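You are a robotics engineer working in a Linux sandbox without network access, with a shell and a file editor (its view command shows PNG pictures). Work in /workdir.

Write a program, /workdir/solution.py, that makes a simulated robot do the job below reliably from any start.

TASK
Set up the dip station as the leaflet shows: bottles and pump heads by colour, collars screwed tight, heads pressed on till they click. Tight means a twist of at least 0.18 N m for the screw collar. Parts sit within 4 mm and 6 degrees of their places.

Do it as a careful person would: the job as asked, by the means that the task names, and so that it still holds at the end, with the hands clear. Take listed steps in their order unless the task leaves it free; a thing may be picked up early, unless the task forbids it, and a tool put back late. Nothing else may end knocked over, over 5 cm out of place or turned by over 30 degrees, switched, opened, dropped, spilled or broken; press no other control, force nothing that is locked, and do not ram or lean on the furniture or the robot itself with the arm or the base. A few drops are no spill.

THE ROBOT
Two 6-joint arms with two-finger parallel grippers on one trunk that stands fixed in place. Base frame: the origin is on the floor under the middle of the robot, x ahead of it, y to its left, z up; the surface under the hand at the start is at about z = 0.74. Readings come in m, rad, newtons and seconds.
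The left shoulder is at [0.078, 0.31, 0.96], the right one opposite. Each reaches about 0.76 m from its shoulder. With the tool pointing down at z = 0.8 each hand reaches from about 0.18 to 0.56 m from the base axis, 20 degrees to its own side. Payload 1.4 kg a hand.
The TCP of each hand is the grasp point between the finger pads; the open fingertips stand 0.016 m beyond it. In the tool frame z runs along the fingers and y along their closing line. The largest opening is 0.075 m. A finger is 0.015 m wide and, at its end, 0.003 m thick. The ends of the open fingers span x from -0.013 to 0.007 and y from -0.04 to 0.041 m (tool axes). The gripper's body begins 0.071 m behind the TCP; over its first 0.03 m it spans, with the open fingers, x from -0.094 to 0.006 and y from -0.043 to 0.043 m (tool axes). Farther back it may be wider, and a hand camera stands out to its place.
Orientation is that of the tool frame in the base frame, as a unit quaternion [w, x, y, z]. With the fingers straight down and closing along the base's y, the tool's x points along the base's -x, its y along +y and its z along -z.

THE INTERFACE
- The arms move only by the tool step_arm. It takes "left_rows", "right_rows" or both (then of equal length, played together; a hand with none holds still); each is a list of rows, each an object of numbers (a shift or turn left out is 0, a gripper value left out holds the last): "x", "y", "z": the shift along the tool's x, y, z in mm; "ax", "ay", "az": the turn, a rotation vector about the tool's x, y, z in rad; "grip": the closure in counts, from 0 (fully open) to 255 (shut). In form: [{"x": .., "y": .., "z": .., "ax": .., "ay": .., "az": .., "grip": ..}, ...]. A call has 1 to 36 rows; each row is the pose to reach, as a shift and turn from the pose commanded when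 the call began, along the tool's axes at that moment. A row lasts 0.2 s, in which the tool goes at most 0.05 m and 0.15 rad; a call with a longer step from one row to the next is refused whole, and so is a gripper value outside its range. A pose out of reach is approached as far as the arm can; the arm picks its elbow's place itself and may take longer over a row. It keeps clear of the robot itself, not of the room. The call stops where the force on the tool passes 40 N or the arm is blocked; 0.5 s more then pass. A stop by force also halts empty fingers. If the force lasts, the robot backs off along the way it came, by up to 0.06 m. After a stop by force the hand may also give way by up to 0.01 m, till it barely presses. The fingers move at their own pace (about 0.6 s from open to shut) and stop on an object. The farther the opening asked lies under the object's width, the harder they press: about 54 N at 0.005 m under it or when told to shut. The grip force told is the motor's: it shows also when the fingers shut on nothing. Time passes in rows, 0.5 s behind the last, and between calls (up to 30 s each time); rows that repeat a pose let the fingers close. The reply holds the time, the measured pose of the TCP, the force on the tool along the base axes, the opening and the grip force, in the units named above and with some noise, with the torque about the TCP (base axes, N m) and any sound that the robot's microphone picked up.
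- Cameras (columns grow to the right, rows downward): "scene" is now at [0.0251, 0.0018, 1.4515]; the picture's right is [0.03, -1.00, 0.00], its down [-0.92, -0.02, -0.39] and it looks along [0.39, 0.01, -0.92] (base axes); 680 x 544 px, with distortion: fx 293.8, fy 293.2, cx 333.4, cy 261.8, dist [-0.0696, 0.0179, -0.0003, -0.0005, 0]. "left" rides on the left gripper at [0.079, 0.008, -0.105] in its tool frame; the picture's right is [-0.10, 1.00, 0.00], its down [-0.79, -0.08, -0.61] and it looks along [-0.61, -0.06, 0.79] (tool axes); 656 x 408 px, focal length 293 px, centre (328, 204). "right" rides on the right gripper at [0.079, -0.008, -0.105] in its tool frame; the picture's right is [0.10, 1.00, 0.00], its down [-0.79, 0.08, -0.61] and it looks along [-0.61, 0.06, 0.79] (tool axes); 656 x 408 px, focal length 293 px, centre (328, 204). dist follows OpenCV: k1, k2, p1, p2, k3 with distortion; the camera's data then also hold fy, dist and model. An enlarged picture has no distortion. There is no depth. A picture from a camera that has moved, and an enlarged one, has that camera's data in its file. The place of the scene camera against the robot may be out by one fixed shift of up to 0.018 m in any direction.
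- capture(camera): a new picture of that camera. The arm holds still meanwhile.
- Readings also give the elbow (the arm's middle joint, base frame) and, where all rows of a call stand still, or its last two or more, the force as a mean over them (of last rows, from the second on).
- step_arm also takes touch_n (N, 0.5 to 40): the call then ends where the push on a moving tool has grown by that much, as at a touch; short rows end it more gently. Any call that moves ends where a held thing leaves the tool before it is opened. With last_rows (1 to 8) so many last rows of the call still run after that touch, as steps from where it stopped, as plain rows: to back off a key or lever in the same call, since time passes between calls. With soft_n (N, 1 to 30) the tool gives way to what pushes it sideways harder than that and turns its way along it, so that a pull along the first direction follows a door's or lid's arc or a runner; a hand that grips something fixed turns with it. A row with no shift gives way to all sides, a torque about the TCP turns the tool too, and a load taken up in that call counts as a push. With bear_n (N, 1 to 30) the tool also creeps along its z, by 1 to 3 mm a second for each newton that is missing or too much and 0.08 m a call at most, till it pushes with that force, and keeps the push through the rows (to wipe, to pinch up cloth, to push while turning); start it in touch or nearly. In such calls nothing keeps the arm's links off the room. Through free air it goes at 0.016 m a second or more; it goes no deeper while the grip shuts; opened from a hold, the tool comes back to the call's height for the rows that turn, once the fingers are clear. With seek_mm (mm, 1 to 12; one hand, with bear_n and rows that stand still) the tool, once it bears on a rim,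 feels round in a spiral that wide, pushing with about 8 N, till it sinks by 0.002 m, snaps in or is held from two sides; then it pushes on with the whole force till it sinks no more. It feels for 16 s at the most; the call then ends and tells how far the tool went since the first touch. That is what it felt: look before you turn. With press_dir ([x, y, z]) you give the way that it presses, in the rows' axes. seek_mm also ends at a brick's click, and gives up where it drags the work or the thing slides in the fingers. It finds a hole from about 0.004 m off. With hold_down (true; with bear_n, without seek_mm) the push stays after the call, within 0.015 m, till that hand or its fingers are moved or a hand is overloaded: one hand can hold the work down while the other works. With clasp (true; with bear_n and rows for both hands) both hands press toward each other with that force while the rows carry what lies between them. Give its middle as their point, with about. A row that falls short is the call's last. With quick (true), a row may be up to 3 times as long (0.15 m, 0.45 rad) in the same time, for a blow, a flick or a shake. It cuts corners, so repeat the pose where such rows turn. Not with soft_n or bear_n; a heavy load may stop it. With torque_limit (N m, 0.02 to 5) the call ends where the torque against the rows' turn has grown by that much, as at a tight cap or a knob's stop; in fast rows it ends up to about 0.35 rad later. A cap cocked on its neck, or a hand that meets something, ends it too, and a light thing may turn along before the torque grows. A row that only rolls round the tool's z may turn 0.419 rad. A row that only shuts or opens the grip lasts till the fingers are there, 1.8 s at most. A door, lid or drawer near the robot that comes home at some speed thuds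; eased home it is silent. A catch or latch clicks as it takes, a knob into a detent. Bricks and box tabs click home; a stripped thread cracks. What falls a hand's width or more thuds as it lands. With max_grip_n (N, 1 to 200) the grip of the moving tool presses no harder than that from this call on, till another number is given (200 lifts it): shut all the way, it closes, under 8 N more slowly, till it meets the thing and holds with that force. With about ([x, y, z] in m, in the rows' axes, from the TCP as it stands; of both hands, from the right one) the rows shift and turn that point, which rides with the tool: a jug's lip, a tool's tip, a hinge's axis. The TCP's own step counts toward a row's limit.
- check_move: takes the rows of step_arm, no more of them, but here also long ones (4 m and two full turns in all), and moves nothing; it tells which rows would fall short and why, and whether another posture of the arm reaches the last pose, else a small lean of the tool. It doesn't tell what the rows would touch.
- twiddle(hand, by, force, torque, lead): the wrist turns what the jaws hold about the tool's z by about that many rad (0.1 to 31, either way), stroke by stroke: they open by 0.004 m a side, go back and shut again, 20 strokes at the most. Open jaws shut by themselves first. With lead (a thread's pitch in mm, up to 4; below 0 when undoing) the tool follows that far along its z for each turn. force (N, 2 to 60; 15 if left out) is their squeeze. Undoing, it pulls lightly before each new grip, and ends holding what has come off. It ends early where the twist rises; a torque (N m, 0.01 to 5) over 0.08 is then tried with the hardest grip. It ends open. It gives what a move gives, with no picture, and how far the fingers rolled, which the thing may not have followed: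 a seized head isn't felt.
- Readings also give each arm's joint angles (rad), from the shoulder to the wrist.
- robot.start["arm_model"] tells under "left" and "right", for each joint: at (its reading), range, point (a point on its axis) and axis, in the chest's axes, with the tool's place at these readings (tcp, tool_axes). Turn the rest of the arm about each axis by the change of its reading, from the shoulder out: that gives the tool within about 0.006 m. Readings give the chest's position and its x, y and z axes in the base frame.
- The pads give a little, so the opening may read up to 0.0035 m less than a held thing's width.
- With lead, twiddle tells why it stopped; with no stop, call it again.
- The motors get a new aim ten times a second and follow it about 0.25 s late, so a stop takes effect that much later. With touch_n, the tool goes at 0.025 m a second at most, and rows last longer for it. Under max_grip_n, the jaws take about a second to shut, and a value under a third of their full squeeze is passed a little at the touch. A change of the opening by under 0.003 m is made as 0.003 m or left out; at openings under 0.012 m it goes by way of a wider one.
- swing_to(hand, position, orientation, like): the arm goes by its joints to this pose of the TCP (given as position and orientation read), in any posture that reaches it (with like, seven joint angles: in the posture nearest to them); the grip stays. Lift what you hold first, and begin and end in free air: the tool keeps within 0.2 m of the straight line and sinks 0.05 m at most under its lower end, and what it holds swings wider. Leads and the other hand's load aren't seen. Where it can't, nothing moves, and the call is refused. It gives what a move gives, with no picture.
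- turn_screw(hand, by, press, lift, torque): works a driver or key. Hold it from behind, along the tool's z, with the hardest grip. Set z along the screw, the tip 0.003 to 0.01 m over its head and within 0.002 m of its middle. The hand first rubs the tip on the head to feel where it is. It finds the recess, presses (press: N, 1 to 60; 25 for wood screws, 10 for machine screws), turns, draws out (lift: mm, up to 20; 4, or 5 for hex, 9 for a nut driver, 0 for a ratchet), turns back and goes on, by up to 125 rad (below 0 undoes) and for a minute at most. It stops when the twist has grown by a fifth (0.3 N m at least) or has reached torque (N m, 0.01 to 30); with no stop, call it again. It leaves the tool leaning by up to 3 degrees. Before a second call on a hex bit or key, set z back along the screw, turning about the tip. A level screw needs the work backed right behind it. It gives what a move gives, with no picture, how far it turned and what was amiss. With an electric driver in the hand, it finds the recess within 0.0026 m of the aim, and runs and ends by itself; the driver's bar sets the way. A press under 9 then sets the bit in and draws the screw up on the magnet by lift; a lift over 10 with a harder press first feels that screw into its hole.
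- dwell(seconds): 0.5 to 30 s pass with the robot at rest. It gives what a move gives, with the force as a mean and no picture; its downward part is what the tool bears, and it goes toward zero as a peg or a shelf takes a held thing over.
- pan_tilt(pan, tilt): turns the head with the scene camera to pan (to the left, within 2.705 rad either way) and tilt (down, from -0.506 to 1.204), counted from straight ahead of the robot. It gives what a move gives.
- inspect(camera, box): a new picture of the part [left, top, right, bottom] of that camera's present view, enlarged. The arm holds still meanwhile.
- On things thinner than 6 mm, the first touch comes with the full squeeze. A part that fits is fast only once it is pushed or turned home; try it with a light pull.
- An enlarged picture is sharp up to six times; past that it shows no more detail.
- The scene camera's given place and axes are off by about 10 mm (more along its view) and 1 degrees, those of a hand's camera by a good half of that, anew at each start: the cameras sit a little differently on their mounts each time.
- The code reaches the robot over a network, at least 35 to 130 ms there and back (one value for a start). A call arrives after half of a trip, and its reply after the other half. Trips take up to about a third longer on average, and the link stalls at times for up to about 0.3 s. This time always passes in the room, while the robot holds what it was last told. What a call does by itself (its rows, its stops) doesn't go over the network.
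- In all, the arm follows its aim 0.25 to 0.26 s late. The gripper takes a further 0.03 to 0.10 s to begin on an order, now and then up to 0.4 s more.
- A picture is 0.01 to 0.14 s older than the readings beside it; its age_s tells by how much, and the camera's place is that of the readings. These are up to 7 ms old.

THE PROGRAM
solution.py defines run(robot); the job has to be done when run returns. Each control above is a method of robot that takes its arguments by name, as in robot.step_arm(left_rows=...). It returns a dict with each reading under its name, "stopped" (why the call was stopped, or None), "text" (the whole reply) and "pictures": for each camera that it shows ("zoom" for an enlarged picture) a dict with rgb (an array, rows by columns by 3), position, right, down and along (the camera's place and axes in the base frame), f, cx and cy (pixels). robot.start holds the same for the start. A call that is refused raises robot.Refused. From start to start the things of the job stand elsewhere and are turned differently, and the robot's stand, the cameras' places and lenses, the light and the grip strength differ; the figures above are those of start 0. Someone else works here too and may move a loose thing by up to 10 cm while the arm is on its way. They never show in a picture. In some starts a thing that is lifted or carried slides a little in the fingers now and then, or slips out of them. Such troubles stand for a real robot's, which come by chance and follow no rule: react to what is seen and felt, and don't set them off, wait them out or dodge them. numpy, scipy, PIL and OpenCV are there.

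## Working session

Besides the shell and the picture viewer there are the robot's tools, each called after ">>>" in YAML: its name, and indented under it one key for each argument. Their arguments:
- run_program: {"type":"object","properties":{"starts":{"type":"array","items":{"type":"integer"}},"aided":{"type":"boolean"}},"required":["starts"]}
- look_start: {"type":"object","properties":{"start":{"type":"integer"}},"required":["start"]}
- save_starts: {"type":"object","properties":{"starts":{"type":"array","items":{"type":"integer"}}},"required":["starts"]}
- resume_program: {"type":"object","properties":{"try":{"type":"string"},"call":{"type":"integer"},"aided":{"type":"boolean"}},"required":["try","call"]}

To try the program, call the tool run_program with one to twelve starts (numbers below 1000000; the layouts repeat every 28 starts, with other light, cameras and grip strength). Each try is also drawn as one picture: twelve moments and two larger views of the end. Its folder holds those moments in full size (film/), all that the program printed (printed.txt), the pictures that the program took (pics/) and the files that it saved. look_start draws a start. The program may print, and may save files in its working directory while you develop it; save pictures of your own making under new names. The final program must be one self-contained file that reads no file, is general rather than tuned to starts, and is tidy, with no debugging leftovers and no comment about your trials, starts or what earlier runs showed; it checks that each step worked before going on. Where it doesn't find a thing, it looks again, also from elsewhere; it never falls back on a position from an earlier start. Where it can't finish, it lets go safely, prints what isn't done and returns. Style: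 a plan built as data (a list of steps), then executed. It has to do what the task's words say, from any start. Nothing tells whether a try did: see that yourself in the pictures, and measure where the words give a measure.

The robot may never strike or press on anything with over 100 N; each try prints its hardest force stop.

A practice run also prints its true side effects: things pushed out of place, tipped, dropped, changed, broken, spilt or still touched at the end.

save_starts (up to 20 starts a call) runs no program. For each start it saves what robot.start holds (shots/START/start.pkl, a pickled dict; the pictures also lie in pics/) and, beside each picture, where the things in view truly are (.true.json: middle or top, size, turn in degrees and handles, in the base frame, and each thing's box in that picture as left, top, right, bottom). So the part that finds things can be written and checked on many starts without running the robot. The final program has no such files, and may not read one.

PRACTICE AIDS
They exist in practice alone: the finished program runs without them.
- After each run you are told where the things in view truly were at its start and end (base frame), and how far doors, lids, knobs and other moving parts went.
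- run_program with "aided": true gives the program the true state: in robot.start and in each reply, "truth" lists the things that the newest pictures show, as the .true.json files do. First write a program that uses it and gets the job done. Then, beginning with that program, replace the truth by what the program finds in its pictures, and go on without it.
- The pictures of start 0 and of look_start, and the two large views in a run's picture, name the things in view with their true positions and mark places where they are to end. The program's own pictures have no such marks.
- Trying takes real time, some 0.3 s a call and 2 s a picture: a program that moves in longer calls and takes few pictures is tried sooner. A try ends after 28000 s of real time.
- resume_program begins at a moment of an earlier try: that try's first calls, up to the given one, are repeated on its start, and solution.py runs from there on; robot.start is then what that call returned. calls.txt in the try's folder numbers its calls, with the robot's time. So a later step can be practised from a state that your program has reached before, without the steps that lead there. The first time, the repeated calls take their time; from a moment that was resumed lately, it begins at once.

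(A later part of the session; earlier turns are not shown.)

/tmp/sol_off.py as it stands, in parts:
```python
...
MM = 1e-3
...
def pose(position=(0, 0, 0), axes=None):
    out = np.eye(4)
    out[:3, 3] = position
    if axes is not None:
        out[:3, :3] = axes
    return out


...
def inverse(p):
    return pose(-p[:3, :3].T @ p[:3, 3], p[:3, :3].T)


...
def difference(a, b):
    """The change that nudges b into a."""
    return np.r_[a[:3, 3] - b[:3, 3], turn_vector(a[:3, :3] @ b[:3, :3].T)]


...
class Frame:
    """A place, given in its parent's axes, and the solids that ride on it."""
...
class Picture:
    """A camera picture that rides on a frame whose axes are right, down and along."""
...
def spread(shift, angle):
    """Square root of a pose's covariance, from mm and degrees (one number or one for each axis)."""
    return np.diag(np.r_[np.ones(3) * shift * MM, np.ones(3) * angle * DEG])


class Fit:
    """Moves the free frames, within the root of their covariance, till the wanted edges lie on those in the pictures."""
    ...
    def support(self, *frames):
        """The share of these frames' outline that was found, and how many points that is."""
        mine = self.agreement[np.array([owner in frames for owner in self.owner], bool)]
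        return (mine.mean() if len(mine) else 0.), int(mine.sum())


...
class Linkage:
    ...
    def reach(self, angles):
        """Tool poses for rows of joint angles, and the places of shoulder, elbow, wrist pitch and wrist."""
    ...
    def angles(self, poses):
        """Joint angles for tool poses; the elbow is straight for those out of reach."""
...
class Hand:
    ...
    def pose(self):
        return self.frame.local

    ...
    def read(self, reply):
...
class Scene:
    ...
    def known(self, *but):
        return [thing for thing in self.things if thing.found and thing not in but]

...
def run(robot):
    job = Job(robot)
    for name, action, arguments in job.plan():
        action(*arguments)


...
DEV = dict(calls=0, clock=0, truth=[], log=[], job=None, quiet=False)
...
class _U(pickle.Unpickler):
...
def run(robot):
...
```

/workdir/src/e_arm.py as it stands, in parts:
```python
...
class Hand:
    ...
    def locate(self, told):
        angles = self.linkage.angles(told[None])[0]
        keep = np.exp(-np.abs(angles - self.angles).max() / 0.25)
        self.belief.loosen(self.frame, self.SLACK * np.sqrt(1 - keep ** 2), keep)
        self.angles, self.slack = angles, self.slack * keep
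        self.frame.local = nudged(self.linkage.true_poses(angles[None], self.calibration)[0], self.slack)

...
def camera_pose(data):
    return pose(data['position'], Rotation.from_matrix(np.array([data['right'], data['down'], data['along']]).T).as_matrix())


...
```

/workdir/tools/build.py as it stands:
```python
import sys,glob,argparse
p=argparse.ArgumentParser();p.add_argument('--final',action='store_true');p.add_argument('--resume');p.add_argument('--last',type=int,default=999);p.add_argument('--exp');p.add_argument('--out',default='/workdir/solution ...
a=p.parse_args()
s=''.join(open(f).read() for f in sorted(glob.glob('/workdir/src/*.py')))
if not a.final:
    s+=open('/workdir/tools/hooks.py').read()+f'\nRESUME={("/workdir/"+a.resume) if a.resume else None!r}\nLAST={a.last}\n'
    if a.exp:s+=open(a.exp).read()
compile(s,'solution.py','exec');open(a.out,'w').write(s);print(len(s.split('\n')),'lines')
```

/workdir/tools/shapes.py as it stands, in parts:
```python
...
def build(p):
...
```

```bash
cd /workdir && cat src/g_plan.py src/h_job.py tools/hooks.py tools/offline.py tools/mont.py; cat /tmp/exp.py
```

```text
# ---------------------------------------------------------------- planning

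LEANS = np.arange(0, 81, 10) * DEG
BACK_OFF = 45 * MM
BODY = np.array([(x, y, z, 17) for x in (-8, -36, -66, -80) for y in (-28, 0, 28) for z in (-75, -95)] +
                [(-44, 0, -118, 42), (-44, 0, -150, 42), (20, 0, -118, 18), (45, 0, -120, 15), (68, 0, -120, 15)]) * MM
FINGER_SKIN = skin(finger_solids(1, True)[:2], 8 * MM)

Place = namedtuple('Place', 'pose lift')
Hop = namedtuple('Hop', 'hand grasp place')


def grasp_of(kind, heading, lean):
    """The tool's pose in the axes of the thing that it holds."""
    return pose(UP * kind.height, tool_axes(heading, lean)) @ pose(-kind.point)


def backed_off(poses, distance=BACK_OFF):
    return poses @ pose(-UP * distance)


def raised(poses, height):
    return pose(UP * height) @ poses


class Planner:
    """Chooses grasps and ways that are in reach and clear of what is known."""

    def __init__(self, scene):
        self.scene = scene
        x, y, z = scene.hands[0].linkage.base / MM
        self.trunk = Frame('trunk', [box((-200, x + 90), (-y - 130, y + 130), (0, z - 55), 'any'),
                                     box((-100, 40), (-50, 50), (0, 1600), 'any')])

    def balls(self, hand, poses, angles):
        """Centres and radii of balls that cover the gripper's body, its camera and the forearm."""
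        joints = hand.linkage.reach(angles + hand.calibration[:6])[1] + hand.calibration[10:13]
        gripper = np.vstack([BODY, np.r_[apply(hand.camera.local, -UP * 9 * MM), 17 * MM]])
        forearm = [joints[:, 1] + share * (joints[:, 2] - joints[:, 1]) for share in (.5, .75, 1)] + [joints[:, 3]]
        centres = np.concatenate([gripper[:, :3] @ poses[:, :3, :3].transpose(0, 2, 1) + poses[:, None, :3, 3],
                                  np.stack(forearm, 1)], 1)
        return centres, np.r_[gripper[:, 3], [42 * MM] * 4]

    def clearance(self, hand, poses, opening, thing=None, carried=False):
        """For each pose the room to the joints' limits, and the gaps at the fingers and at all else that moves."""
        scene, angles = self.scene, hand.postures(poses)
        room, fingers, body = hand.linkage.room(angles), np.zeros(len(poses)), np.zeros(len(poses))
        reached = room > 0
        if not reached.any():
            return room, fingers, body
        poses, obstacles = poses[reached], [scene.table, self.trunk] + scene.known(thing, hand.held)
        points = np.vstack([(FINGER_SKIN + [0, opening / 2, 0]) * [1, side, 1] for side in (1, -1)] +
                           ([apply(thing.local, thing.skin)] if carried else []))
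        points = points @ poses[:, :3, :3].transpose(0, 2, 1) + poses[:, None, :3, 3]
        fingers[reached] = gaps(obstacles, points.reshape(-1, 3)).reshape(len(poses), -1).min(1)
        centres, radii = self.balls(hand, poses, angles[reached])
        gap = gaps(obstacles, centres.reshape(-1, 3)).reshape(len(poses), -1) - radii
        other = next(h for h in scene.hands if h is not hand)
        other_centres, other_radii = self.balls(other, other.pose[None], other.angles[None])
        apart = norm(centres[:, :, None] - other_centres) - radii[:, None] - other_radii
        body[reached] = np.minimum(gap.min(1), apart.min((1, 2)) - 15 * MM)
        return room, fingers, body

    def ease(self, hand, thing, place):
        """How easy each grasp (by lean and heading) is for the thing at a place; 0 where it can't be had."""
        kind = thing.kind
        poses = place.pose @ np.array([grasp_of(kind, h * DEG, lean) for lean in LEANS for h in kind.headings])
        ease = np.where(np.abs(poses[:, 2, 1]) < 0.3, 1., 0.)
        for stage, extra in ((poses, 10), (raised(poses, place.lift), 0), (backed_off(poses), 14), (backed_off(poses, 20 * MM), 14)):
            live = ease > 0
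            if live.any():
                room, fingers, body = self.clearance(hand, stage[live], kind.width + extra * MM, thing)
                ease[live] = np.min([ease[live], (room - 0.04) / 0.3, (body - 2 * MM) / (12 * MM), fingers / (1.2 * MM)], 0)
        angles = hand.postures(poses)
        comfort = 1 - 0.15 * np.abs(angles[:, 4]) - 0.05 * np.abs(angles[:, 5]) - 0.05 * np.abs(angles[:, 3] - 0.5)
        return (np.maximum(ease, 0) * comfort).reshape(len(LEANS), -1)

    def hop(self, thing, goal, relays):
        """The first grasp and place on the easiest way to a goal, by way of relay places where one grasp won't do."""
        kind, hands = thing.kind, self.scene.hands
        places, eases = [], []
        for more in ([Place(thing.world, self.way_out(thing)), goal], *relays):
            places += more
            eases += [np.array([self.ease(hand, thing, place) for hand in hands]) for place in more]
            table = np.array(eases).reshape(len(places), len(hands), len(LEANS), 360 // kind.period, -1)
            best = table.max(3).reshape(len(places), -1)
            links = np.minimum(best[:, None], best)
            cost = 1 + 0.6 / np.maximum(links.max(2), 1e-9)
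            to_goal = np.where(np.arange(len(places)) == 1, 0, np.inf)
            for _ in range(3):
                to_goal = np.minimum(to_goal, (cost + to_goal).min(1))
            first = 1 + np.argmin((cost[0] + to_goal)[1:])
            total = cost[0, first] + to_goal[first]
            if total < (3.4 if len(places) == 2 else 6.5):
                break
        if total > 1e3:
            raise Trouble(f'no grasp takes the {thing.name} to its place')
        side, lean, heading = np.unravel_index(links[0, first].argmax(), table[0, :, :, 0].shape)
        here, there = (kind.headings[table[k, side, lean, :, heading].argmax() * table.shape[4] + heading] for k in (0, first))
        place = Place(places[first].pose @ upright((0, 0, 0), (there - here) * DEG), places[first].lift)
        return Hop(hands[side], grasp_of(kind, here * DEG, LEANS[lean]), place), first == 1

    def way_out(self, thing):
        """How far a thing has to be lifted from where it is."""
        return (FLANGE + 12) * MM if thing in self.scene.pumps and tilt_of(thing.world) < 0.5 else 30 * MM

    def route(self, hand, goal, step):
        """The shortest clear way of a few: straight, or over what lies between."""
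        start, routes = hand.pose, [[goal]]
        for rise in np.arange(0, 0.22, 0.03):
            top = max(start[2, 3], goal[2, 3]) + rise
            for inward in (0, 0.06, 0.13):
                ends = [shifted(p, UP * (top - p[2, 3]) + inward * unit((hand.linkage.base - p[:3, 3]) * [1, 1, 0]))
                        for p in (start, goal)]
                lifted, over = (raised(p, min(top - p[2, 3], 0.06)) for p in (start, goal))
                routes += [[ends[0], goal], [ends[1], goal], [*ends, goal], [lifted, *ends, over, goal]]
        routes.sort(key=lambda route: norm(np.diff([p[:3, 3] for p in [start] + route], axis=0)).sum())
        best = -np.inf, None
        for route in routes:
            for long_way in (False, True):
                legs = list(zip([start] + route, route))
                path = np.concatenate([between(a, b, 12 * MM, long_way and norm(difference(a, b)[3:]) > 1) for a, b in legs])
                angles = hand.postures(path)
                if hand.linkage.room(angles)[len(path) // 8:].min() <= 0.02 or \
                        np.abs(np.diff([hand.angles, *angles], axis=0)).max() > 0.5:
                    continue
                _, fingers, body = self.clearance(hand, path, hand.opening, hand.held, hand.held is not None)
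                gap = np.minimum(fingers, body)
                from_ends = [gap[k] - 4 * MM + 0.2 * norm(path[:, :3, 3] - path[k, :3, 3]) for k in (0, -1)]
                spare = np.min(gap - np.minimum(16 * MM, np.min(from_ends, 0)))
                if spare > best[0]:
                    best = spare, np.concatenate([between(a, b, step, long_way and norm(difference(a, b)[3:]) > 1)
                                                  for a, b in legs]), gap.min()
                if spare >= 0:
                    return best[1]
                break
        if best[1] is None or best[0] < -10 * MM:
            raise Trouble(f'no clear way for the {hand.side} hand')
        return best[1]


# ---------------------------------------------------------------- the job

# Tool places for the left hand, mirrored for the right one: x, y, z over the table, heading and lean in degrees.
PARK = (0.46, 0.37, 0.27, -55, 45)
VIEWS = ((0.30, 0.14, 0.29, -12, 20), (0.42, 0.20, 0.25, -35, 38), (0.33, 0.33, 0.28, 8, 18), (0.34, 0.25, 0.24, -45, 0))
MORE_VIEWS = ((0.28, 0.22, 0.22, 0, -5), (0.42, 0.40, 0.25, -35, 10), (0.42, 0.10, 0.24, 30, 25), (0.36, 0.06, 0.25, -10, 10),
              (0.30, 0.42, 0.24, 10, 0), (0.48, 0.30, 0.27, 0, 35))


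def view_pose(hand, view):
    x, y, z, heading, lean = view
    return pose((x, y * hand.sign, TABLE + z), tool_axes(heading * hand.sign * DEG, lean * DEG))


class Job:
    def __init__(self, robot):
        self.scene = Scene(robot)
        self.planner = Planner(self.scene)
        self.hands = self.scene.hands

    def other(self, hand):
        return self.hands[hand is self.hands[0]]

    def travel(self, hand, goal, opening=None):
        reply = hand.follow(self.planner.route(hand, goal, 0.018 if hand.held else 0.03), opening)
        if reply['stopped']:
            raise Trouble(f"the {hand.side} hand was stopped on its way: {reply['stopped']}")

    def park(self, hand):
        if norm(hand.pose[:3, 3] - view_pose(hand, PARK)[:3, 3]) > 0.03:
            self.travel(hand, view_pose(hand, PARK), FULL_OPENING)
            self.scene.look(hand)

    def survey(self):
        scene = self.scene
        for hand in self.hands:
            scene.calibrate_camera(hand)
        for views in (VIEWS, MORE_VIEWS):
            for hand in self.hands:
                self.park(self.other(hand))
                for view in views:
                    self.travel(hand, view_pose(hand, view))
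                    picture, = scene.look(hand)
                    for thing in scene.things[:-3]:
                        if not thing.found and (thing is scene.station or scene.station.found):
                            scene.find(picture, thing)
                    scene.read_labels(picture)
                    if scene.rack.found and not scene.pumps[0].found:
                        for pump, y in zip(scene.pumps, RACK_Y):
                            scene.place(pump, scene.rack.world @ pose(np.array([0, y, RACK_TOP - FLANGE]) * MM),
                                        spread((2, 2, .5), (.5, .5, 0)))
            if all(thing.found for thing in scene.things) and scene.labels():
                break
        self.order = scene.labels()
        scene.station.solids = station_solids(self.order)

    def take(self, hand, thing, grasp):
        scene = self.scene
        self.park(self.other(hand))
        self.travel(hand, backed_off(thing.world @ grasp), FULL_OPENING)
        scene.belief.loosen(thing, thing.on_table(2.5, 2.5))
        pictures = scene.look(hand, focus=thing)
        if not scene.confirm(pictures, thing):
            scene.find_again(pictures[0], thing)
            raise Trouble(f"the {thing.name} isn't where it was")
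        hand.move(backed_off(thing.world @ grasp, 24 * MM), 0.01, opening=thing.kind.width + 14 * MM)
        hand.settle(backed_off(thing.world @ grasp, 24 * MM), 1.5 * MM, 2)
        if hand.move(thing.world @ grasp, 0.005, touch_n=8)['stopped']:
            raise Trouble(f'the fingers met something at the {thing.name}')
        hand.settle(thing.world @ grasp, 1.2 * MM, 3)
        if not scene.confirm(scene.look(hand, focus=thing), thing):
            raise Trouble(f"the {thing.name} isn't between the fingers")
        hand.still(2, 0.)
        say('  gripped', hand.opening / MM, difference(hand.pose, thing.world @ grasp) / U, hand.force)
        if abs(hand.opening - thing.kind.width) > 5 * MM:
            raise Trouble(f'the fingers missed the {thing.name}')
        lift = self.planner.way_out(thing)
        thing.hand_to(hand.frame)
        hand.held = thing
        thing.local = shifted(thing.local, [0, -apply(thing.local, UP * thing.kind.height)[1], 0])
        scene.belief.loosen(thing, spread(1, 1.5), keep=0)
        scene.belief.loosen(hand.frame, hand.SLACK)
        hand.move(raised(hand.pose, lift), 0.008)
        scene.look(self.other(hand), focus=thing)
        scene.confirm(scene.look(hand, focus=thing), thing)

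    def hover(self, hand, place, height):
        thing = hand.held
        self.travel(hand, raised(place.pose, place.lift + 8 * MM) @ inverse(thing.local))
        self.scene.belief.loosen(thing, spread(1, 1))
        self.watch(hand, thing)

    def watch(self, hand, thing):
        """Looks at a thing with the hand at work and, enlarged, with the other one."""
        middle = apply(thing.world, thing.skin.mean(0))
        return self.scene.confirm(self.scene.look(hand, thing) + self.scene.look(self.other(hand), thing, middle), thing)

    def let_go(self, hand):
        thing = hand.held
        hand.still(2, thing.kind.width + 7 * MM)
        hand.held = None
        self.scene.place(thing, thing.world, thing.doubt(1.5, 1.5, 1.5, 1.5))
        hand.move(backed_off(hand.pose), 0.01)
        hand.still(1, FULL_OPENING)
        self.scene.confirm(self.scene.look(hand, focus=thing), thing)

    def plan(self):
        return [('survey', self.survey, ()), ('x', None, ())]


def run(robot):
    job = Job(robot)
    for name, action, arguments in job.plan():
        action(*arguments)


# ================================================================ development hooks
import pickle, time, sys, traceback, os
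np.set_printoptions(precision=1, suppress=True, linewidth=200)
U = np.r_[[MM] * 3, [DEG] * 3]
DEV = dict(calls=0, clock=0, truth=[], log=[], job=None, quiet=False)
_G = globals()
class _P(pickle.Pickler):
    def persistent_id(s, o):
        if o is DEV.get('robot'): return 'robot'
        if isinstance(o, type) and _G.get(o.__name__) is o and o.__module__ == Job.__module__: return o.__name__
class _U(pickle.Unpickler):
    def persistent_load(s, n): return DEV.get('robot') if n == 'robot' else _G[n]
def say(*a):
    if 'robot' in DEV:
        with open('log.txt', 'a') as f: print(f"[{DEV['calls']} {DEV['clock']:.0f}s]", *a, file=f)
    else: print(*a)
def checkpoint(job, step):
    with open(f"ck_{DEV['calls']:04d}.pkl", 'wb') as f: _P(f).dump((job, step))
_call = Hand.call
def _logged(self, name, **a):
    DEV['calls'] += 1
    r = _call(self, name, **a)
    DEV['clock'] = r.get('clock', DEV['clock']); DEV['reply'] = r
    if r.get('truth'): DEV['truth'] = r['truth']
    extra = [l for l in r['text'].split('\n') if not l.startswith(('left', 'right', 'chest', 'clock', 'head', 'truth')) and name != 'capture']
    if r.get('stopped') or extra: say('   robot:', self.side, (r['stopped'] or '')[:230], [e[:200] for e in extra if e != r['stopped'] and 'stopped' not in e] or '')
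    DEV['log'].append(dict(call=DEV['calls'], name=name, side=self.side, args={k: v for k, v in a.items() if 'rows' not in k}, pose=self.pose, angles=self.angles, aim=self.aim,
                           force=self.force, torque=self.torque, opening=self.opening, clock=DEV['clock']))
    return r
Hand.call = _logged
def draw(pic, frames, wanted=None, s=2, g=.8):
    im = cv2.resize((255 * (pic.raw / 255.) ** g).astype(np.uint8), None, fx=s, fy=s, interpolation=cv2.INTER_CUBIC)
    e = outline(pic, frames, wanted or frames, spacing=5)
    if e:
        o, w = edge_candidates(pic, e, 3); ok = np.max((w > .15) * (np.abs(o) < 1.3), 1)
        for p, k in zip(e['pixels'], ok):
            cv2.circle(im, tuple(((p + .5) * s * 16 - 8).astype(int)), 16, (0, 255, 255) if k else (255, 0, 255), -1, cv2.LINE_AA, 4)
    return np.ascontiguousarray(im[::-1, ::-1, ::-1])
def snap(pic, tag=''):
    sc = DEV['job'].scene
    cv2.imwrite(f"ov_{DEV['calls']:04d}_{pic.frame.parent.name[0]}{tag}.jpg", draw(pic, [sc.table] + sc.known(), sc.known()))
def rel(thing):
    sc = DEV['job'].scene
    return difference(inverse(sc.station.world) @ thing.world, np.eye(4)) / U
def truth_of(thing):
    key = thing.name.split()[-1]; sc = DEV['job'].scene; best = None
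    mid = apply(inverse(sc.station.world) @ thing.world, (thing.skin.min(0) + thing.skin.max(0)) / 2) + [.608, 0, .74]
    for t in DEV['truth']:
        if t['name'].split()[-1] == key and (thing.colour or '') in t['name']:
            d = mid - t['centre']
            if best is None or norm(d) < norm(best[0]): best = d, t
    if not best: return ''
    return f"err {best[0] / MM} yaw {wrap(rel(thing)[5] - best[1]['yaw'] - 90, thing.kind.period):.1f} tilt {best[1].get('tilt')}"
_find = Scene.find
def _find2(self, picture, thing, *a, **k):
    t = time.process_time(); r = _find(self, picture, thing, *a, **k)
    if r: say('  found', thing.name, '%.2f %d w%.2f m%.2f g%.2f s%.2f' % DEV['accepted'][2:8], rel(thing), truth_of(thing), f'{time.process_time() - t:.1f}s')
    return r
Scene.find = _find2
_fit = Scene.sight
def _fit2(self, pictures, wanted):
    f = _fit(self, pictures, wanted); DEV['fit'] = f; DEV.setdefault('fits', []).append(f); return f
Scene.sight = _fit2
_look = Scene.look
def _look2(self, hand, focus=None, zoom=None):
    before = hand.pose; DEV['fits'] = []; t = time.process_time()
    r = _look(self, hand, focus, zoom)
    for f in DEV['fits'][:1]: say('  look', hand.side, 'zoom' if zoom is not None else '', '%.2f %d' % f[2:4], difference(hand.pose, before) / U, [m.name for m in f.missing] or '', f'{time.process_time() - t:.1f}s')
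    if not focus: snap(r[0])
    return r
Scene.look = _look2
_accept = Scene.accept
def _accept2(self, s): DEV['accepted'] = s; _accept(self, s)
Scene.accept = _accept2
_confirm = Scene.confirm
def _confirm2(self, pictures, thing, *a, **k):
    before = thing.world; r = _confirm(self, pictures, thing, *a, **k)
    say('  confirm', thing.name, r, '%.2f %d w%.2f m%.2f g%.2f s%.2f' % DEV['fit'][2:8], 'moved', difference(thing.world, before) / U, truth_of(thing))
    for p in pictures: snap(p)
    return r
Scene.confirm = _confirm2
def run(robot):
    DEV['robot'] = robot; DEV['truth'] = robot.start.get('truth', [])
    if RESUME:
        job, first = _U(open(RESUME, 'rb')).load(); DEV['calls'] = int(RESUME[-8:-4])
        for h in job.hands: h.read(robot.start)
    else: job, first = Job(robot), 0
    DEV['job'] = job
    try:
        if 'experiment' in _G and RESUME: experiment(job)
        else:
            for k, (name, action, arguments) in enumerate(job.plan()):
                if k < first: continue
                say('STEP', k, name); checkpoint(job, k)
                if k >= LAST: break
                action(*arguments)
            else: checkpoint(job, k + 1)
            if 'experiment' in _G: experiment(job)
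    except Exception as e: say(traceback.format_exc()); print('EXC', repr(e)); checkpoint(job, -1)
    say('END')
    pickle.dump(DEV['log'], open('log.pkl', 'wb'))
import subprocess,sys
subprocess.run(['python','/workdir/tools/build.py','--out','/tmp/sol_off.py'],stdout=subprocess.DEVNULL)
exec(compile(open('/tmp/sol_off.py').read(),'/tmp/sol_off.py','exec'))
import json,glob
def load(path):
    job,step=_U(open(path,'rb')).load();DEV['job']=job;return job
def picture_of(run,call,hand):
    d=json.load(open(f'{run}/pics/{call:03d}_{hand.side}.json'));d['rgb']=cv2.imread(f'{run}/pics/{call:03d}_{hand.side}.png')[...,::-1]
    return hand.picture(d)
import sys
from PIL import Image, ImageDraw
def mont(out, files, cols=2, scale=1.0, label=True):
    ims=[Image.open(f).convert('RGB') for f in files]
    ims=[i.resize((int(i.width*scale),int(i.height*scale)),Image.LANCZOS) for i in ims]
    w=max(i.width for i in ims);h=max(i.height for i in ims)
    rows=(len(ims)+cols-1)//cols
    M=Image.new('RGB',(w*cols,h*rows))
    d=ImageDraw.Draw(M)
    for k,i in enumerate(ims):
        M.paste(i,((k%cols)*w,(k//cols)*h))
        if label: d.text(((k%cols)*w+3,(k//cols)*h+3),'/'.join(files[k].split('/')[-3:]).replace('/pics',''),fill=(255,255,0))
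    M.save(out)
if __name__=='__main__':
    mont(sys.argv[1],sys.argv[4:],int(sys.argv[2]),float(sys.argv[3]))
def off(thing,goal): return difference(thing.world,goal)/U
def insert(job,thing,local,depth):
    sc=job.scene
    hop,last=job.planner.hop(thing,Place(sc.station.world@local,depth+4*MM),[])
    hand=hop.hand;local=inverse(sc.station.world)@hop.place.pose
    say('HOP',thing.name,hand.side,tilt_of(hop.grasp@np.diag([1,-1,-1,1]))/DEG)
    job.take(hand,thing,hop.grasp)
    job.hover(hand,hop.place,0)
    goal=lambda h:raised(sc.station.world@local,h)@inverse(thing.local)
    hand.move(goal(depth+3*MM),.004)
    say('settle',hand.settle(goal(depth+3*MM))/U)
    job.watch(hand,thing)
    say('settle',hand.settle(goal(depth+3*MM))/U)
    hand.move(goal(depth-5*MM),.001,touch_n=4);say('down',off(thing,sc.station.world@local),hand.force)
    checkpoint(job,1)
    if off(thing,sc.station.world@local)[2]>depth/MM-2.5:
        hand.still(3,bear_n=8,seek_mm=4);say('seek',off(thing,sc.station.world@local),hand.force)
    hand.move(goal(-2*MM),.003,touch_n=6);say('down',off(thing,sc.station.world@local),hand.force)
    thing.seated=True;job.let_go(hand);job.watch(hand,thing);say('end',off(thing,sc.station.world@local));checkpoint(job,1)
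def experiment(job):
    sc=job.scene
    insert(job,sc.pan,pose(np.array([RECESS_X,0,PLATE_TOP])*MM),9*MM)
    for c in('yellow','red','green'):
        insert(job,sc.bottles[c],pose(np.array([0,POCKET_Y[job.order.index(c)],PLATE_TOP])*MM),40*MM)
```

```bash
cd /workdir && ls runs/010_start0 runs/010_start0/pics | head -120; cat runs/010_start0/log.txt | cut -c1-260 | head -150
```

```text
runs/010_start0:
calls.txt
ck_0000.pkl
ck_0032.pkl
ck_0062.pkl
ck_0069.pkl
ck_0093.pkl
ck_0100.pkl
film
film.png
log.pkl
log.txt
ov_0014_r.jpg
ov_0016_l.jpg
ov_0018_l.jpg
ov_0020_l.jpg
ov_0022_l.jpg
ov_0024_l.jpg
ov_0026_r.jpg
ov_0028_r.jpg
ov_0030_r.jpg
ov_0032_r.jpg
ov_0034_r.jpg
ov_0042_r.jpg
ov_0046_r.jpg
ov_0049_l.jpg
ov_0049_r.jpg
ov_0056_l.jpg
ov_0056_r.jpg
ov_0067_r.jpg
ov_0069_l.jpg
ov_0069_r.jpg
ov_0071_r.jpg
ov_0074_r.jpg
ov_0078_r.jpg
ov_0081_l.jpg
ov_0081_r.jpg
ov_0089_l.jpg
ov_0089_r.jpg
ov_0098_r.jpg
ov_0100_l.jpg
ov_0100_r.jpg
pics
printed.txt
solution.py

runs/010_start0/pics:
000_left.json
000_left.png
000_right.json
000_right.png
000_scene.json
000_scene.png
002_left.json
002_left.png
004_left.json
004_left.png
006_left.json
006_left.png
009_right.json
009_right.png
011_right.json
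011_right.png
013_right.json
013_right.png
016_right.json
016_right.png
018_left.json
018_left.png
021_left.json
021_left.png
023_left.json
023_left.png
026_left.json
026_left.png
028_left.json
028_left.png
031_right.json
031_right.png
033_right.json
033_right.png
036_right.json
036_right.png
038_right.json
038_right.png
041_right.json
041_right.png
050_right.json
050_right.png
054_left.json
054_left.png
055_right.json
055_right.png
057_right.json
057_right.png
058_zoom.json
058_zoom.png
065_right.json
065_right.png
066_zoom.json
066_zoom.png
079_right.json
079_right.png
080_right.json
080_right.png
081_zoom.json
081_zoom.png
084_right.json
084_right.png
087_right.json
087_right.png
091_left.json
091_left.png
092_right.json
092_right.png
095_right.json
095_right.png
096_zoom.json
096_zoom.png
104_right.json
[0 0s] STEP 0 survey
[16 17s]   found station 0.76 415 w0.70 m0.92 g0.88 s0.92 [0. 0. 0. 0. 0. 0.]  0.8s
[16 17s]   found rack 0.71 103 w0.71 m0.87 g0.72 s0.69 [  19.7 -298.9   -0.    -0.     0.     0.1]  0.6s
[16 17s]   found yellow bottle 0.89 93 w0.88 m0.76 g0.89 s0.88 [-81.2 212.2  -0.   -0.    0.   -7.4] err [ 1.8 -0.8 -0. ] yaw -0.4 tilt 0 0.6s
[16 17s]   found green bottle 0.91 117 w0.89 m0.89 g0.94 s1.00 [ 20.3 405.4  -0.    0.    0.   44.4] err [ 1.3 -1.6 -0. ] yaw 0.4 tilt 0 0.5s
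[16 17s]   found collar 0.97 30 w0.94 m0.97 g0.96 s1.00 [ -46.5 -215.2   -0.    -0.     0.    -0.9] err [1.5 0.8 0. ] yaw 3.1 tilt 0 0.2s
[16 17s]   found collar 0.94 34 w0.87 m0.98 g0.97 s1.00 [-122.2 -251.9    0.    -0.     0.    -1. ] err [ 1.8 -0.9  0. ] yaw 4.0 tilt 0 0.2s
[16 17s]   found collar 0.90 27 w0.81 m0.96 g0.96 s1.00 [ -46.7 -370.2    0.    -0.     0.    -1. ] err [1.3 0.8 0. ] yaw -6.0 tilt 0 0.2s
[16 17s]   found red head 0.87 54 w0.84 m0.96 g0.88 s1.00 [-264.5 -167.6    0.    -0.     0.   -97.9] err [ 2.7 -1.4  0. ] yaw 0.1 tilt 0 0.4s
[16 17s]   found yellow head 0.90 47 w0.85 m0.85 g0.90 s1.00 [-266.9 -308.1    0.    -0.     0.   -77.9] err [ 2.7 -2.1  0. ] yaw 0.1 tilt 0 0.5s
[16 17s]   found green head 0.91 48 w0.85 m0.93 g0.94 s1.00 [-177.5  -31.9   -0.    -0.     0.   -60.8] err [ 2.5 -0.6 -0. ] yaw 0.2 tilt 0 0.5s
[18 24s]   look left  0.79 1026 [-0.2  1.2  1.2  0.2 -0.7  0.2]  0.3s
[18 24s]   found red bottle 0.89 116 w0.88 m0.91 g0.82 s0.99 [ 72.2 226.1  -0.    0.    0.   85.6] err [ 0.2  0.1 -0. ] yaw -1.4 tilt 0 0.6s
[20 29s]   look left  0.75 797 [-0.8 -2.9  1.4 -0.5 -0.5 -0.2]  0.2s
[22 33s]   look left  0.77 541 [ 0.9 -0.3 -0.2 -0.1 -0.   0.1]  0.1s
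[22 33s]   found pan 0.90 104 w0.72 m1.00 g0.98 s1.00 [-226.2  170.3   -0.     0.     0.    28.8] err [ 1.8 -1.7 -0.3] yaw -0.2 tilt 0 0.6s
[24 37s]   look left  0.77 793 [-0.5 -0.3 -2.3 -0.3  0.1 -0.2]  0.2s
[26 40s]   look right  0.77 1130 [ 12.6 -17.6  -5.5  -3.5   3.7   2.6]  0.6s
[28 43s]   look right  0.74 1260 [-0.9  2.4 -2.5  0.2  0.5 -0.4]  0.4s
[30 47s]   look right  0.72 981 [ 2.5 -0.3  0.7  0.  -0.5 -0.2]  0.2s
[32 50s]   look right  0.79 1126 [ 1.5 -0.6 -1.2  0.1  0.  -0.2]  0.3s
[32 50s] STEP 1 x
[32 50s] HOP pan right 29.99999999999999
[34 55s]   look right  0.60 84 [-0.8 -6.2 -5.1 -0.5  0.2 -0.2]  0.1s
[34 55s]   confirm pan True 0.84 117 w0.90 m1.00 g0.94 s0.61 moved [ 0.6  0.6  0.  -0.  -0.  -0.4] err [ 0.7  0.3 -0.4] yaw -0.7 tilt 0
[42 63s]   look right  0.00 0 [ 1.2 -0.8 -1.   0.1  0.1 -0.1] ['yellow bottle'] 0.1s
[42 63s]   confirm pan True 0.84 195 w0.90 m1.00 g0.96 s0.29 moved [ 3. -4.  0.  0.  0.  0.] err [ 3.3 -3.8 -0.4] yaw -0.6 tilt 0
[43 64s]   gripped 49.3 [-6.8  4.5 -4.8 -0.7 -0.1  0.1] [ 0.8  1.  -0.6]
[45 66s]   look left  0.74 632 [-0.  -1.1  0.2 -0.2 -0.  -0.1] ['collar', 'yellow head'] 0.4s
[46 66s]   look right  0.93 39 [ 1.  -1.2 -0.5 -0.   0.2  0. ]  0.0s
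[46 66s]   confirm pan True 0.84 185 w0.81 m1.00 g0.94 s0.30 moved [-0.8  1.1  1.1  0.5 -1.2  0.6] err [ 3.5 -3.4 -0.4] yaw -0.0 tilt 1
[48 71s]   look right  0.85 784 [-2.2 -3.2  1.2  0.3  0.1 -0. ]  0.3s
[49 71s]    robot: left  ['4.00 times; it has an f, cx and cy of its own']
[49 71s]   look left zoom 0.91 1290 [-0.1 -1.   0.4 -0.2 -0.1  0. ]  0.3s
[49 71s]   confirm pan True 0.74 355 w0.55 m1.00 g0.93 s0.29 moved [ 0.1 -0.3 -1.2 -0.9  1.2 -0.5] err [ 1.1 -7.1 -1.7] yaw -0.4 tilt 1
[54 76s] settle [-0.   0.4 -0.5 -0.   0.   0.2]
[55 76s]   look right  0.85 865 [ 1.  -0.2  0.1  0.1  0.2  0.1]  0.3s
[56 76s]    robot: left  ['4.00 times; it has an f, cx and cy of its own']
[56 76s]   look left zoom 0.90 1385 [ 0.1 -1.1  0.5 -0.1 -0.1 -0. ]  0.3s
[56 76s]   confirm pan True 0.75 349 w0.48 m1.00 g0.92 s0.28 moved [ 0.1 -0.9 -0.2 -0.2  0.  -0.1] err [ 0.2 -8.3 -2.1] yaw -0.2 tilt 0
[61 81s] settle [-1.7 -1.4 -1.1  0.1  0.3  0.1]
[62 84s]    robot: right stopped in row 9 (right hand): the force on the tool changed by as much as was asked; the commanded pose now lies on the row's line, as far along as the tool got 
[62 84s] down [ 0.1  1.9  5.4  0.6  0.2 -0.2] [-4.5 -1.  -0.9]
[63 85s]    robot: right stopped in row 2 (right hand): the force on the tool changed by as much as was asked; the commanded pose now lies on the row's line, as far along as the tool got 
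[63 85s] down [ 0.2  1.3  4.8  0.6  0.3 -0.1] [-2.4 -1.   1.4]
[67 89s]   look right  0.77 822 [-0.4  0.4 -1.4 -0.   0.3  0.2]  0.2s
[67 89s]   confirm pan True 0.79 128 w0.02 m1.00 g0.95 s0.42 moved [ 1.2  0.  -1.9  1.1  0.1 -0.4] err [ 0.7 -7.4 -2.2] yaw -0.6 tilt 2
[68 89s]   look right  0.79 811 [ 0.  0.  0. -0.  0.  0.]  0.1s
[69 89s]    robot: left  ['4.00 times; it has an f, cx and cy of its own']
[69 89s]   look left zoom 0.91 1649 [ 0.2 -0.8  0.6 -0.1 -0.1 -0. ]  0.3s
[69 89s]   confirm pan True 0.82 281 w0.72 m1.00 g0.96 s0.43 moved [ 0.   0.8 -0.   0.2 -0.  -0.1] err [ 0.8 -6.3 -2.2] yaw -0.6 tilt 2
[69 89s] end [ 0.6  3.   4.3  1.7  0.5 -0.6]
[69 89s] HOP yellow bottle right 59.99999999999998
[71 92s]   look right  0.90 355 [ 0.6  1.5  1.7  0.4 -0.3 -0.1]  0.1s
[71 92s]   confirm yellow bottle True 0.93 219 w0.92 m0.88 g0.77 s0.97 moved [-0.7  0.5 -0.   0.  -0.  -0.2] err [-0.6  0.9 -0.1] yaw 0.2 tilt 0
[74 96s]   look right  0.92 302 [ 1.  -3.4 -0.3  0.3 -0.1 -0.3]  0.1s
[74 96s]   confirm yellow bottle True 0.75 241 w0.64 m0.87 g0.70 s1.00 moved [ 0.2  0.2 -0.  -0.  -0.   0.2] err [-0.4  1.1 -0.2] yaw 0.4 tilt 0
[75 98s]   gripped 45.900000000000006 [ 0.1 -3.2  0.3 -0.  -0.  -0.7] [-3.8 -3.8  0.9]
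[77 99s]   look left  0.77 380 [ 0.4 -0.7  0.7 -0.1 -0.1 -0. ]  0.1s
[78 99s]   look right  0.91 295 [-1.8 -2.4 -3.3  0.   0.2 -0.1]  0.1s
[78 99s]   confirm yellow bottle True 0.64 197 w0.39 m0.86 g0.67 s1.00 moved [ 0.6  4.8  1.6  1.6  0.3 -3.1] err [1.6 3.4 0.3] yaw -3.1 tilt 2
[80 107s]   look right  0.90 440 [ 0.2  1.  -0.6 -0.2 -0.3  0.3]  0.2s
[81 107s]    robot: left  ['4.13 times; it has an f, cx and cy of its own']
[81 107s]   look left zoom 0.88 939 [-0.9 -2.1  0.8 -0.1 -0.1  0.1]  0.2s
[81 107s]   confirm yellow bottle True 0.59 401 w0.63 m0.87 g0.46 s1.00 moved [-0.7  0.6  0.4 -0.3  1.6  3. ] err [4.4 1.1 0.3] yaw 0.0 tilt 2
[87 114s] settle [ 0.3 -0.7 -0.3 -0.2  0.  -0.3]
[88 114s]   look right  0.88 517 [ 1.9 -1.4 -3.1 -0.2 -0.  -0.1]  0.1s
[89 114s]    robot: left  ['4.16 times; it has an f, cx and cy of its own']
[89 114s]   look left zoom 0.85 927 [-0.5 -1.4  0.7 -0.1 -0.1  0. ]  0.2s
[89 114s]   confirm yellow bottle False 0.32 221 w0.06 m0.86 g0.44 s1.00 moved [0. 0. 0. 0. 0. 0.] err [4.6 1.  0.9] yaw 0.2 tilt 0
[92 117s] settle [ 0.   0.1 -0.7 -0.2 -0.   0.4]
[93 120s] down [ 1.6  0.6 36.9  0.1 -0.3 -0.1] [-0.8 -0.3 -0.6]
[94 123s] down [ 2.5  2.2  0.6  0.2 -0.4 -0.1] [ 0.2 -1.   1.1]
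[98 127s]   look right  0.81 866 [ 1.6 -0.8 -1.3 -0.3 -0.3 -0.1]  0.2s
[98 127s]   confirm yellow bottle True 0.94 187 w0.94 m0.85 g0.00 s0.62 moved [-3.5 -3.6 -2.8 -0.6  1.5 -0.3] err [ 1.1  0.7 -0.7] yaw 0.8 tilt 0
[99 127s]   look right  0.82 872 [-0. -0.  0. -0.  0.  0.]  0.1s
[100 127s]    robot: left  ['4.21 times; it has an f, cx and cy of its own']
[100 127s]   look left zoom 0.88 1095 [-0.1 -1.1  0.6 -0.1 -0.1 -0. ]  0.2s
[100 127s]   confirm yellow bottle True 0.83 443 w0.73 m0.86 g0.00 s0.61 moved [-0.3 -0.5 -0.2 -0.2  0.1 -0.7] err [ 1.   0.3 -0.7] yaw 0.1 tilt 0
[100 127s] end [ 0.7  0.2  0.5 -0.1  0.3 -0.9]
[100 127s] Traceback (most recent call last):
  File "solution.py", line 1391, in run
    if 'experiment' in _G: experiment(job)
                           ~~~~~~~~~~^^^^^
  File "solution.py", line 1421, in experiment
    insert(job,sc.bottles[c],pose(np.array([0,POCKET_Y[job.order.index(c)],PLATE_TOP])*MM),40*MM)
    ~~~~~~^^^^^^^^^^^^^^^^^^^^^^^^^^^^^^^^^^^^^^^^^^^^^^^^^^^^^^^^^^^^^^^^^^^^^^^^^^^^^^^^^^^^^^^
  File "solution.py", line 1401, in insert
    hop,last=job.planner.hop(thing,Place(sc.station.world@local,depth+4*MM),[])
             ~~~~~~~~~~~~~~~^^^^^^^^^^^^^^^^^^^^^^^^^^^^^^^^^^^^^^^^^^^^^^^^^^^
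  File "solution.py", line 1133, in hop
    raise Trouble(f'no grasp takes the {thing.name} to its place')
<run_path>.Trouble: no grasp takes the red bottle to its place

[100 127s] END
```

```bash
cd /workdir && R=runs/010_start0; python tools/mont.py view/a.jpg 2 0.75 $R/ov_0034_r.jpg $R/ov_0042_r.jpg $R/ov_0056_r.jpg $R/ov_0056_l.jpg $R/ov_0069_r.jpg $R/ov_0069_l.jpg; python tools/mont.py view/b.jpg 2 0.75 $R/ov_0074_r.jpg $R/ov_0078_r.jpg $R/ov_0081_r.jpg $R/ov_0081_l.jpg $R/ov_0089_r.jpg $R/ov_0089_l.jpg
```

```text
(no output)
```

View /workdir/view/a.jpg

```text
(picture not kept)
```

View /workdir/view/b.jpg

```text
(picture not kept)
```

```bash
cd /workdir && sed -n 38,115p runs/010_start0/calls.txt | cut -c1-110 | awk 'NR%1==0' | head -80; ls runs/010_start0/pics | tail -12; cat runs/010_start0/pics/096_zoom.json; cat runs/010_start0/pics/091_left.json
```

```text
38 60.6 s step_arm
39 61.6 s step_arm
40 62.4 s step_arm
41 63.1 s step_arm
42 63.2 s capture
43 64.5 s step_arm
44 66.1 s step_arm
45 66.1 s capture
46 66.6 s capture
47 70.6 s step_arm
48 70.7 s capture
49 71.0 s inspect
50 73.2 s step_arm
51 73.9 s step_arm
52 74.7 s step_arm
53 75.5 s step_arm
54 76.2 s step_arm
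55 76.3 s capture
56 76.6 s inspect
57 77.9 s step_arm
58 78.8 s step_arm
59 79.8 s step_arm
60 80.6 s step_arm
61 81.3 s step_arm
62 83.8 s step_arm
63 84.8 s step_arm
64 86.0 s step_arm
65 87.7 s step_arm
66 88.9 s step_arm
67 89.0 s capture
68 89.3 s capture
69 89.6 s inspect
70 92.4 s step_arm
71 92.4 s capture
72 94.0 s step_arm
73 95.8 s step_arm
74 95.8 s capture
75 97.7 s step_arm
76 99.3 s step_arm
77 99.3 s capture
78 99.5 s capture
79 106.7 s step_arm
80 106.7 s capture
81 107.0 s inspect
82 110.0 s step_arm
83 110.9 s step_arm
84 111.7 s step_arm
85 112.5 s step_arm
86 113.3 s step_arm
87 114.0 s step_arm
88 114.1 s capture
89 114.3 s inspect
90 115.4 s step_arm
91 116.2 s step_arm
92 117.1 s step_arm
93 119.6 s step_arm
94 123.0 s step_arm
95 124.2 s step_arm
96 125.9 s step_arm
97 126.9 s step_arm
98 126.9 s capture
99 127.3 s capture
100 127.5 s inspect
096_zoom.json
096_zoom.png
104_right.json
104_right.png
105_zoom.json
105_zoom.png
116_right.json
116_right.png
117_right.json
117_right.png
118_zoom.json
118_zoom.png
{"position": [0.3864, 0.4856, 1.027], "right": [0.8653, 0.4976, 0.0606], "down": [0.0228, -0.1599, 0.9868], "along": [0.5008, -0.8526, -0.1497], "f": 1208.9, "cx": 462.1, "cy": 414.4, "age_s": 0.026}{"position": [0.3864, 0.4856, 1.027], "right": [0.8653, 0.4975, 0.0607], "down": [0.0228, -0.1599, 0.9868], "along": [0.5008, -0.8526, -0.1497], "f": 293.0, "cx": 328.0, "cy": 204.0, "age_s": 0.034}
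```

```bash
cd /workdir && cat > tools/offline.py <<'E'
import subprocess,sys
subprocess.run(['python','/workdir/tools/build.py','--out','/tmp/sol_off.py'],stdout=subprocess.DEVNULL)
exec(compile(open('/tmp/sol_off.py').read(),'/tmp/sol_off.py','exec'))
import json,glob
def load(path):
    job,step=_U(open(path,'rb')).load();DEV['job']=job;return job
def pics_of(run):
    """call number -> (side, data)"""
    log=pickle.load(open(run+'/log.pkl','rb'));log=[l for l in log if l['name'] in('capture','inspect')]
    files=[f for f in sorted(glob.glob(run+'/pics/*.json'),key=lambda f:int(f.split('/')[-1].split('_')[0])) if '/000_' not in f and 'true' not in f]
    files=files[-len(log):]
    return {l['call']:(l,f) for l,f in zip(log,files)}
def picture_of(job,entry):
    l,f=entry;d=json.load(open(f));d['rgb']=cv2.imread(f[:-4]+'png')[...,::-1]
    hand=job.hands[l['side']=='right']
    hand.locate(camera_pose(d)@inverse(hand.told_mount));hand.opening=l['opening']
    for finger,side in zip(hand.fingers,(1,-1)):finger.local=pose([0,side*hand.opening/2,0])
    return hand,Picture(d,hand.camera,[hand.frame]+[Frame('finger',f.solids,f.local,hand.frame) for f in hand.fingers],hand.tint)
E
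cat > /tmp/a.py <<'E'
exec(open('/workdir/tools/offline.py').read())
R='/workdir/runs/010_start0';P=pics_of(R)
job=load(R+'/ck_0032.pkl');sc=job.scene
for c in sorted(P):
    if c<14:continue
    hand,p=picture_of(job,P[c]);hand.slack*=0;hand.locate(hand.linkage.reach(hand.angles[None])[0][0])
    b=hand.pose
    out=[]
    for k in range(2):
        f=Fit([p],[sc.table]+sc.known(),[sc.station],[hand.frame],spread(4,.6))
        out.append((difference(hand.pose,b)/U,f.support()))
    sd=np.sqrt(np.diag(f.root@f.covariance@f.root.T))/U
    print(c,hand.side,P[c][1][-14:],b[:3,3]/MM,out[0][0],out[1][0],'%.2f %d'%out[1][1],sd)
E
python /tmp/a.py
```

```text
14 right 016_right.json [ 473.5 -365.5 1003.9] [-1.6 -2.7 -1.7  0.2  0.1 -0. ] [-2.  -3.1 -1.3  0.2  0.  -0. ] 0.71 342 [1.2 0.7 1.3 0.1 0.2 0.1]
16 left /018_left.json [ 305.2  137.7 1027.8] [ 2.8  0.3  0.4 -0.   0.4 -0.2] [ 4.   0.8  1.  -0.1  0.6 -0.3] 0.72 395 [1.1 1.6 1.7 0.2 0.2 0.2]
18 left /021_left.json [420.4 204.1 990.4] [-2.8 -0.1  0.9  0.2 -0.2  0.4] [-3.  -0.3  1.2  0.2 -0.2  0.4] 0.75 509 [0.8 0.5 1.1 0.1 0.2 0.1]
20 left /023_left.json [ 328.9  332.3 1018.5] [-1.1 -1.1  1.4  0.  -0.2 -0.1] [-1.8 -1.6  2.4  0.1 -0.2 -0. ] 0.70 496 [1.1 0.8 1.8 0.1 0.2 0.1]
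22 left /026_left.json [339.7 253.4 980.7] [ 4.5 -0.2 -0.2 -0.2  0.4  0.1] [ 5.2 -0.   0.3 -0.2  0.5  0.1] 0.70 327 [1.3 0.8 2.1 0.2 0.3 0.1]
24 left /028_left.json [ 456.8  373.  1007.3] [ 0.3 -0.7 -3.3 -0.1 -0.2 -0.1] [-0.1 -0.7 -3.8 -0.2 -0.3 -0.1] 0.74 261 [1.3 1.  1.5 0.1 0.2 0.1]
26 right 031_right.json [ 309.  -155.1 1023.9] [ 2.2 -1.2  1.1 -0.   0.3  0.3] [ 3.3 -1.6  1.8  0.   0.5  0.4] 0.67 368 [1.1 1.7 1.8 0.2 0.2 0.2]
28 right 033_right.json [ 419.3 -198.8  989. ] [-0.9  0.2 -1.6  0.  -0.2 -0.1] [-1.1 -0.4 -2.1  0.1 -0.3 -0. ] 0.65 458 [0.7 0.5 1.  0.1 0.2 0.1]
30 right 036_right.json [ 332.2 -332.  1020.1] [ 3.1  0.5 -1.1  0.1  0.1  0.1] [ 3.5  0.4 -1.4  0.1  0.1  0.2] 0.63 453 [1.1 0.8 1.8 0.1 0.2 0.1]
32 right 038_right.json [ 339.7 -250.5  978.7] [ 4.   0.4 -1.   0.2  0.4  0. ] [ 4.1  0.2 -1.1  0.2  0.4  0.1] 0.68 351 [1.2 0.9 2.1 0.2 0.3 0.2]
34 right 041_right.json [398.8 140.9 806.2] [0. 0. 0. 0. 0. 0.] [0. 0. 0. 0. 0. 0.] 0.00 0 [4.  4.  4.  0.6 0.6 0.6]
42 right 050_right.json [389.5 166.1 768.1] [0. 0. 0. 0. 0. 0.] [0. 0. 0. 0. 0. 0.] 0.00 0 [4.  4.  4.  0.6 0.6 0.6]
45 left /054_left.json [ 456.8  372.3 1007.5] [ 0.3 -0.4 -3.4 -0.3 -0.2 -0.2] [ 0.8 -0.5 -4.3 -0.3 -0.2 -0.3] 0.73 255 [1.3 1.  1.5 0.1 0.2 0.1]
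46 right 055_right.json [388.5 165.3 797.5] [0. 0. 0. 0. 0. 0.] [0. 0. 0. 0. 0. 0.] 0.00 0 [4.  4.  4.  0.6 0.6 0.6]
48 right 057_right.json [553.9   0.6 795.9] [-3.9  0.1 -6.8  0.3 -1.  -1.1] [-3.9  0.  -6.8  0.3 -1.  -1.1] 0.39 700 [0.  0.1 0.  0.  0.  0. ]
49 left /058_zoom.json [ 456.8  372.3 1007.4] [-1.3 -0.3 -0.8 -0.  -0.   0. ] [-1.3 -0.3 -0.9 -0.  -0.   0. ] 0.59 829 [0.3 0.2 0.4 0.  0.1 0. ]
55 right 065_right.json [552.4   1.  783.3] [-5.2 -3.2 -3.6 -0.6  0.1 -0. ] [-5.2 -3.2 -3.5 -0.6  0.1 -0. ] 0.47 830 [0.  0.1 0.  0.  0.  0. ]
56 left /066_zoom.json [ 456.8  372.3 1007.4] [-1.4 -0.2 -1.4 -0.1 -0.1  0. ] [-1.4 -0.2 -1.4 -0.1 -0.1  0. ] 0.64 928 [0.2 0.1 0.3 0.  0.  0. ]
67 right 079_right.json [550.7 -20.6 814.8] [-5.5 -1.5 -4.  -0.6  0.5  0.1] [-5.5 -1.5 -4.1 -0.6  0.5  0.1] 0.56 788 [0.  0.1 0.1 0.  0.  0. ]
68 right 080_right.json [550.7 -20.6 814.8] [-5.5 -1.4 -4.1 -0.6  0.5  0.1] [-5.5 -1.4 -4.1 -0.6  0.5  0.1] 0.56 782 [0.  0.1 0.1 0.  0.  0. ]
69 left /081_zoom.json [ 456.8  372.2 1007.4] [-1.   0.1 -1.2 -0.1 -0.   0. ] [-1.   0.1 -1.2 -0.1 -0.   0. ] 0.72 1062 [0.2 0.1 0.2 0.  0.  0. ]
71 right 084_right.json [528.3 173.6 841.6] [0. 0. 0. 0. 0. 0.] [0. 0. 0. 0. 0. 0.] 0.00 0 [4.  4.  4.  0.6 0.6 0.6]
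74 right 087_right.json [533.9 212.1 818.4] [0. 0. 0. 0. 0. 0.] [0. 0. 0. 0. 0. 0.] 0.00 0 [4.  4.  4.  0.6 0.6 0.6]
77 left /091_left.json [ 456.8  372.2 1007.3] [ 2.  -0.9 -1.2 -0.1  0.2 -0.1] [ 2.9 -0.7 -1.9 -0.2  0.3 -0.2] 0.37 131 [1.6 1.2 1.9 0.2 0.3 0.2]
78 right 092_right.json [532.  208.1 839.6] [0. 0. 0. 0. 0. 0.] [0. 0. 0. 0. 0. 0.] 0.00 0 [4.  4.  4.  0.6 0.6 0.6]
80 right 095_right.json [606.6   1.8 874. ] [-2.5  2.  -3.2 -0.2 -0.4  0.6] [-2.5  2.  -3.2 -0.2 -0.4  0.6] 0.72 282 [0.2 0.2 0.1 0.1 0.1 0.1]
81 left /096_zoom.json [ 456.8  372.2 1007.3] [-1.8 -0.1 -0.3 -0.   0.   0.1] [-2.1 -0.  -0.2 -0.  -0.   0.1] 0.48 386 [0.7 0.3 0.7 0.1 0.1 0.1]
88 right 104_right.json [607.   -0.9 863.6] [-1.2 -0.2 -5.6 -0.3 -0.1  0.3] [-1.1 -0.2 -5.6 -0.4 -0.   0.3] 0.72 398 [0.1 0.1 0.  0.  0.1 0.1]
89 left /105_zoom.json [ 456.8  372.2 1007.3] [-1.2 -0.1 -1.1 -0.1 -0.   0. ] [-1.2 -0.1 -1.2 -0.1 -0.   0. ] 0.48 441 [0.6 0.3 0.6 0.  0.1 0.1]
98 right 116_right.json [573.3   4.4 848.8] [-0.9 -0.6 -4.5 -0.3 -0.2  0.2] [-0.9 -0.6 -4.5 -0.3 -0.2  0.2] 0.57 529 [0.1 0.1 0.  0.  0.1 0.1]
99 right 117_right.json [573.2   4.4 848.6] [-0.8 -0.5 -4.4 -0.3 -0.2  0.2] [-0.8 -0.5 -4.4 -0.3 -0.2  0.2] 0.57 529 [0.1 0.1 0.  0.  0.1 0.1]
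100 left /118_zoom.json [ 456.8  372.2 1007.3] [-0.8 -0.1 -0.7 -0.1  0.1  0. ] [-0.8 -0.1 -0.8 -0.1  0.1  0. ] 0.53 713 [0.3 0.2 0.4 0.  0.1 0. ]
```

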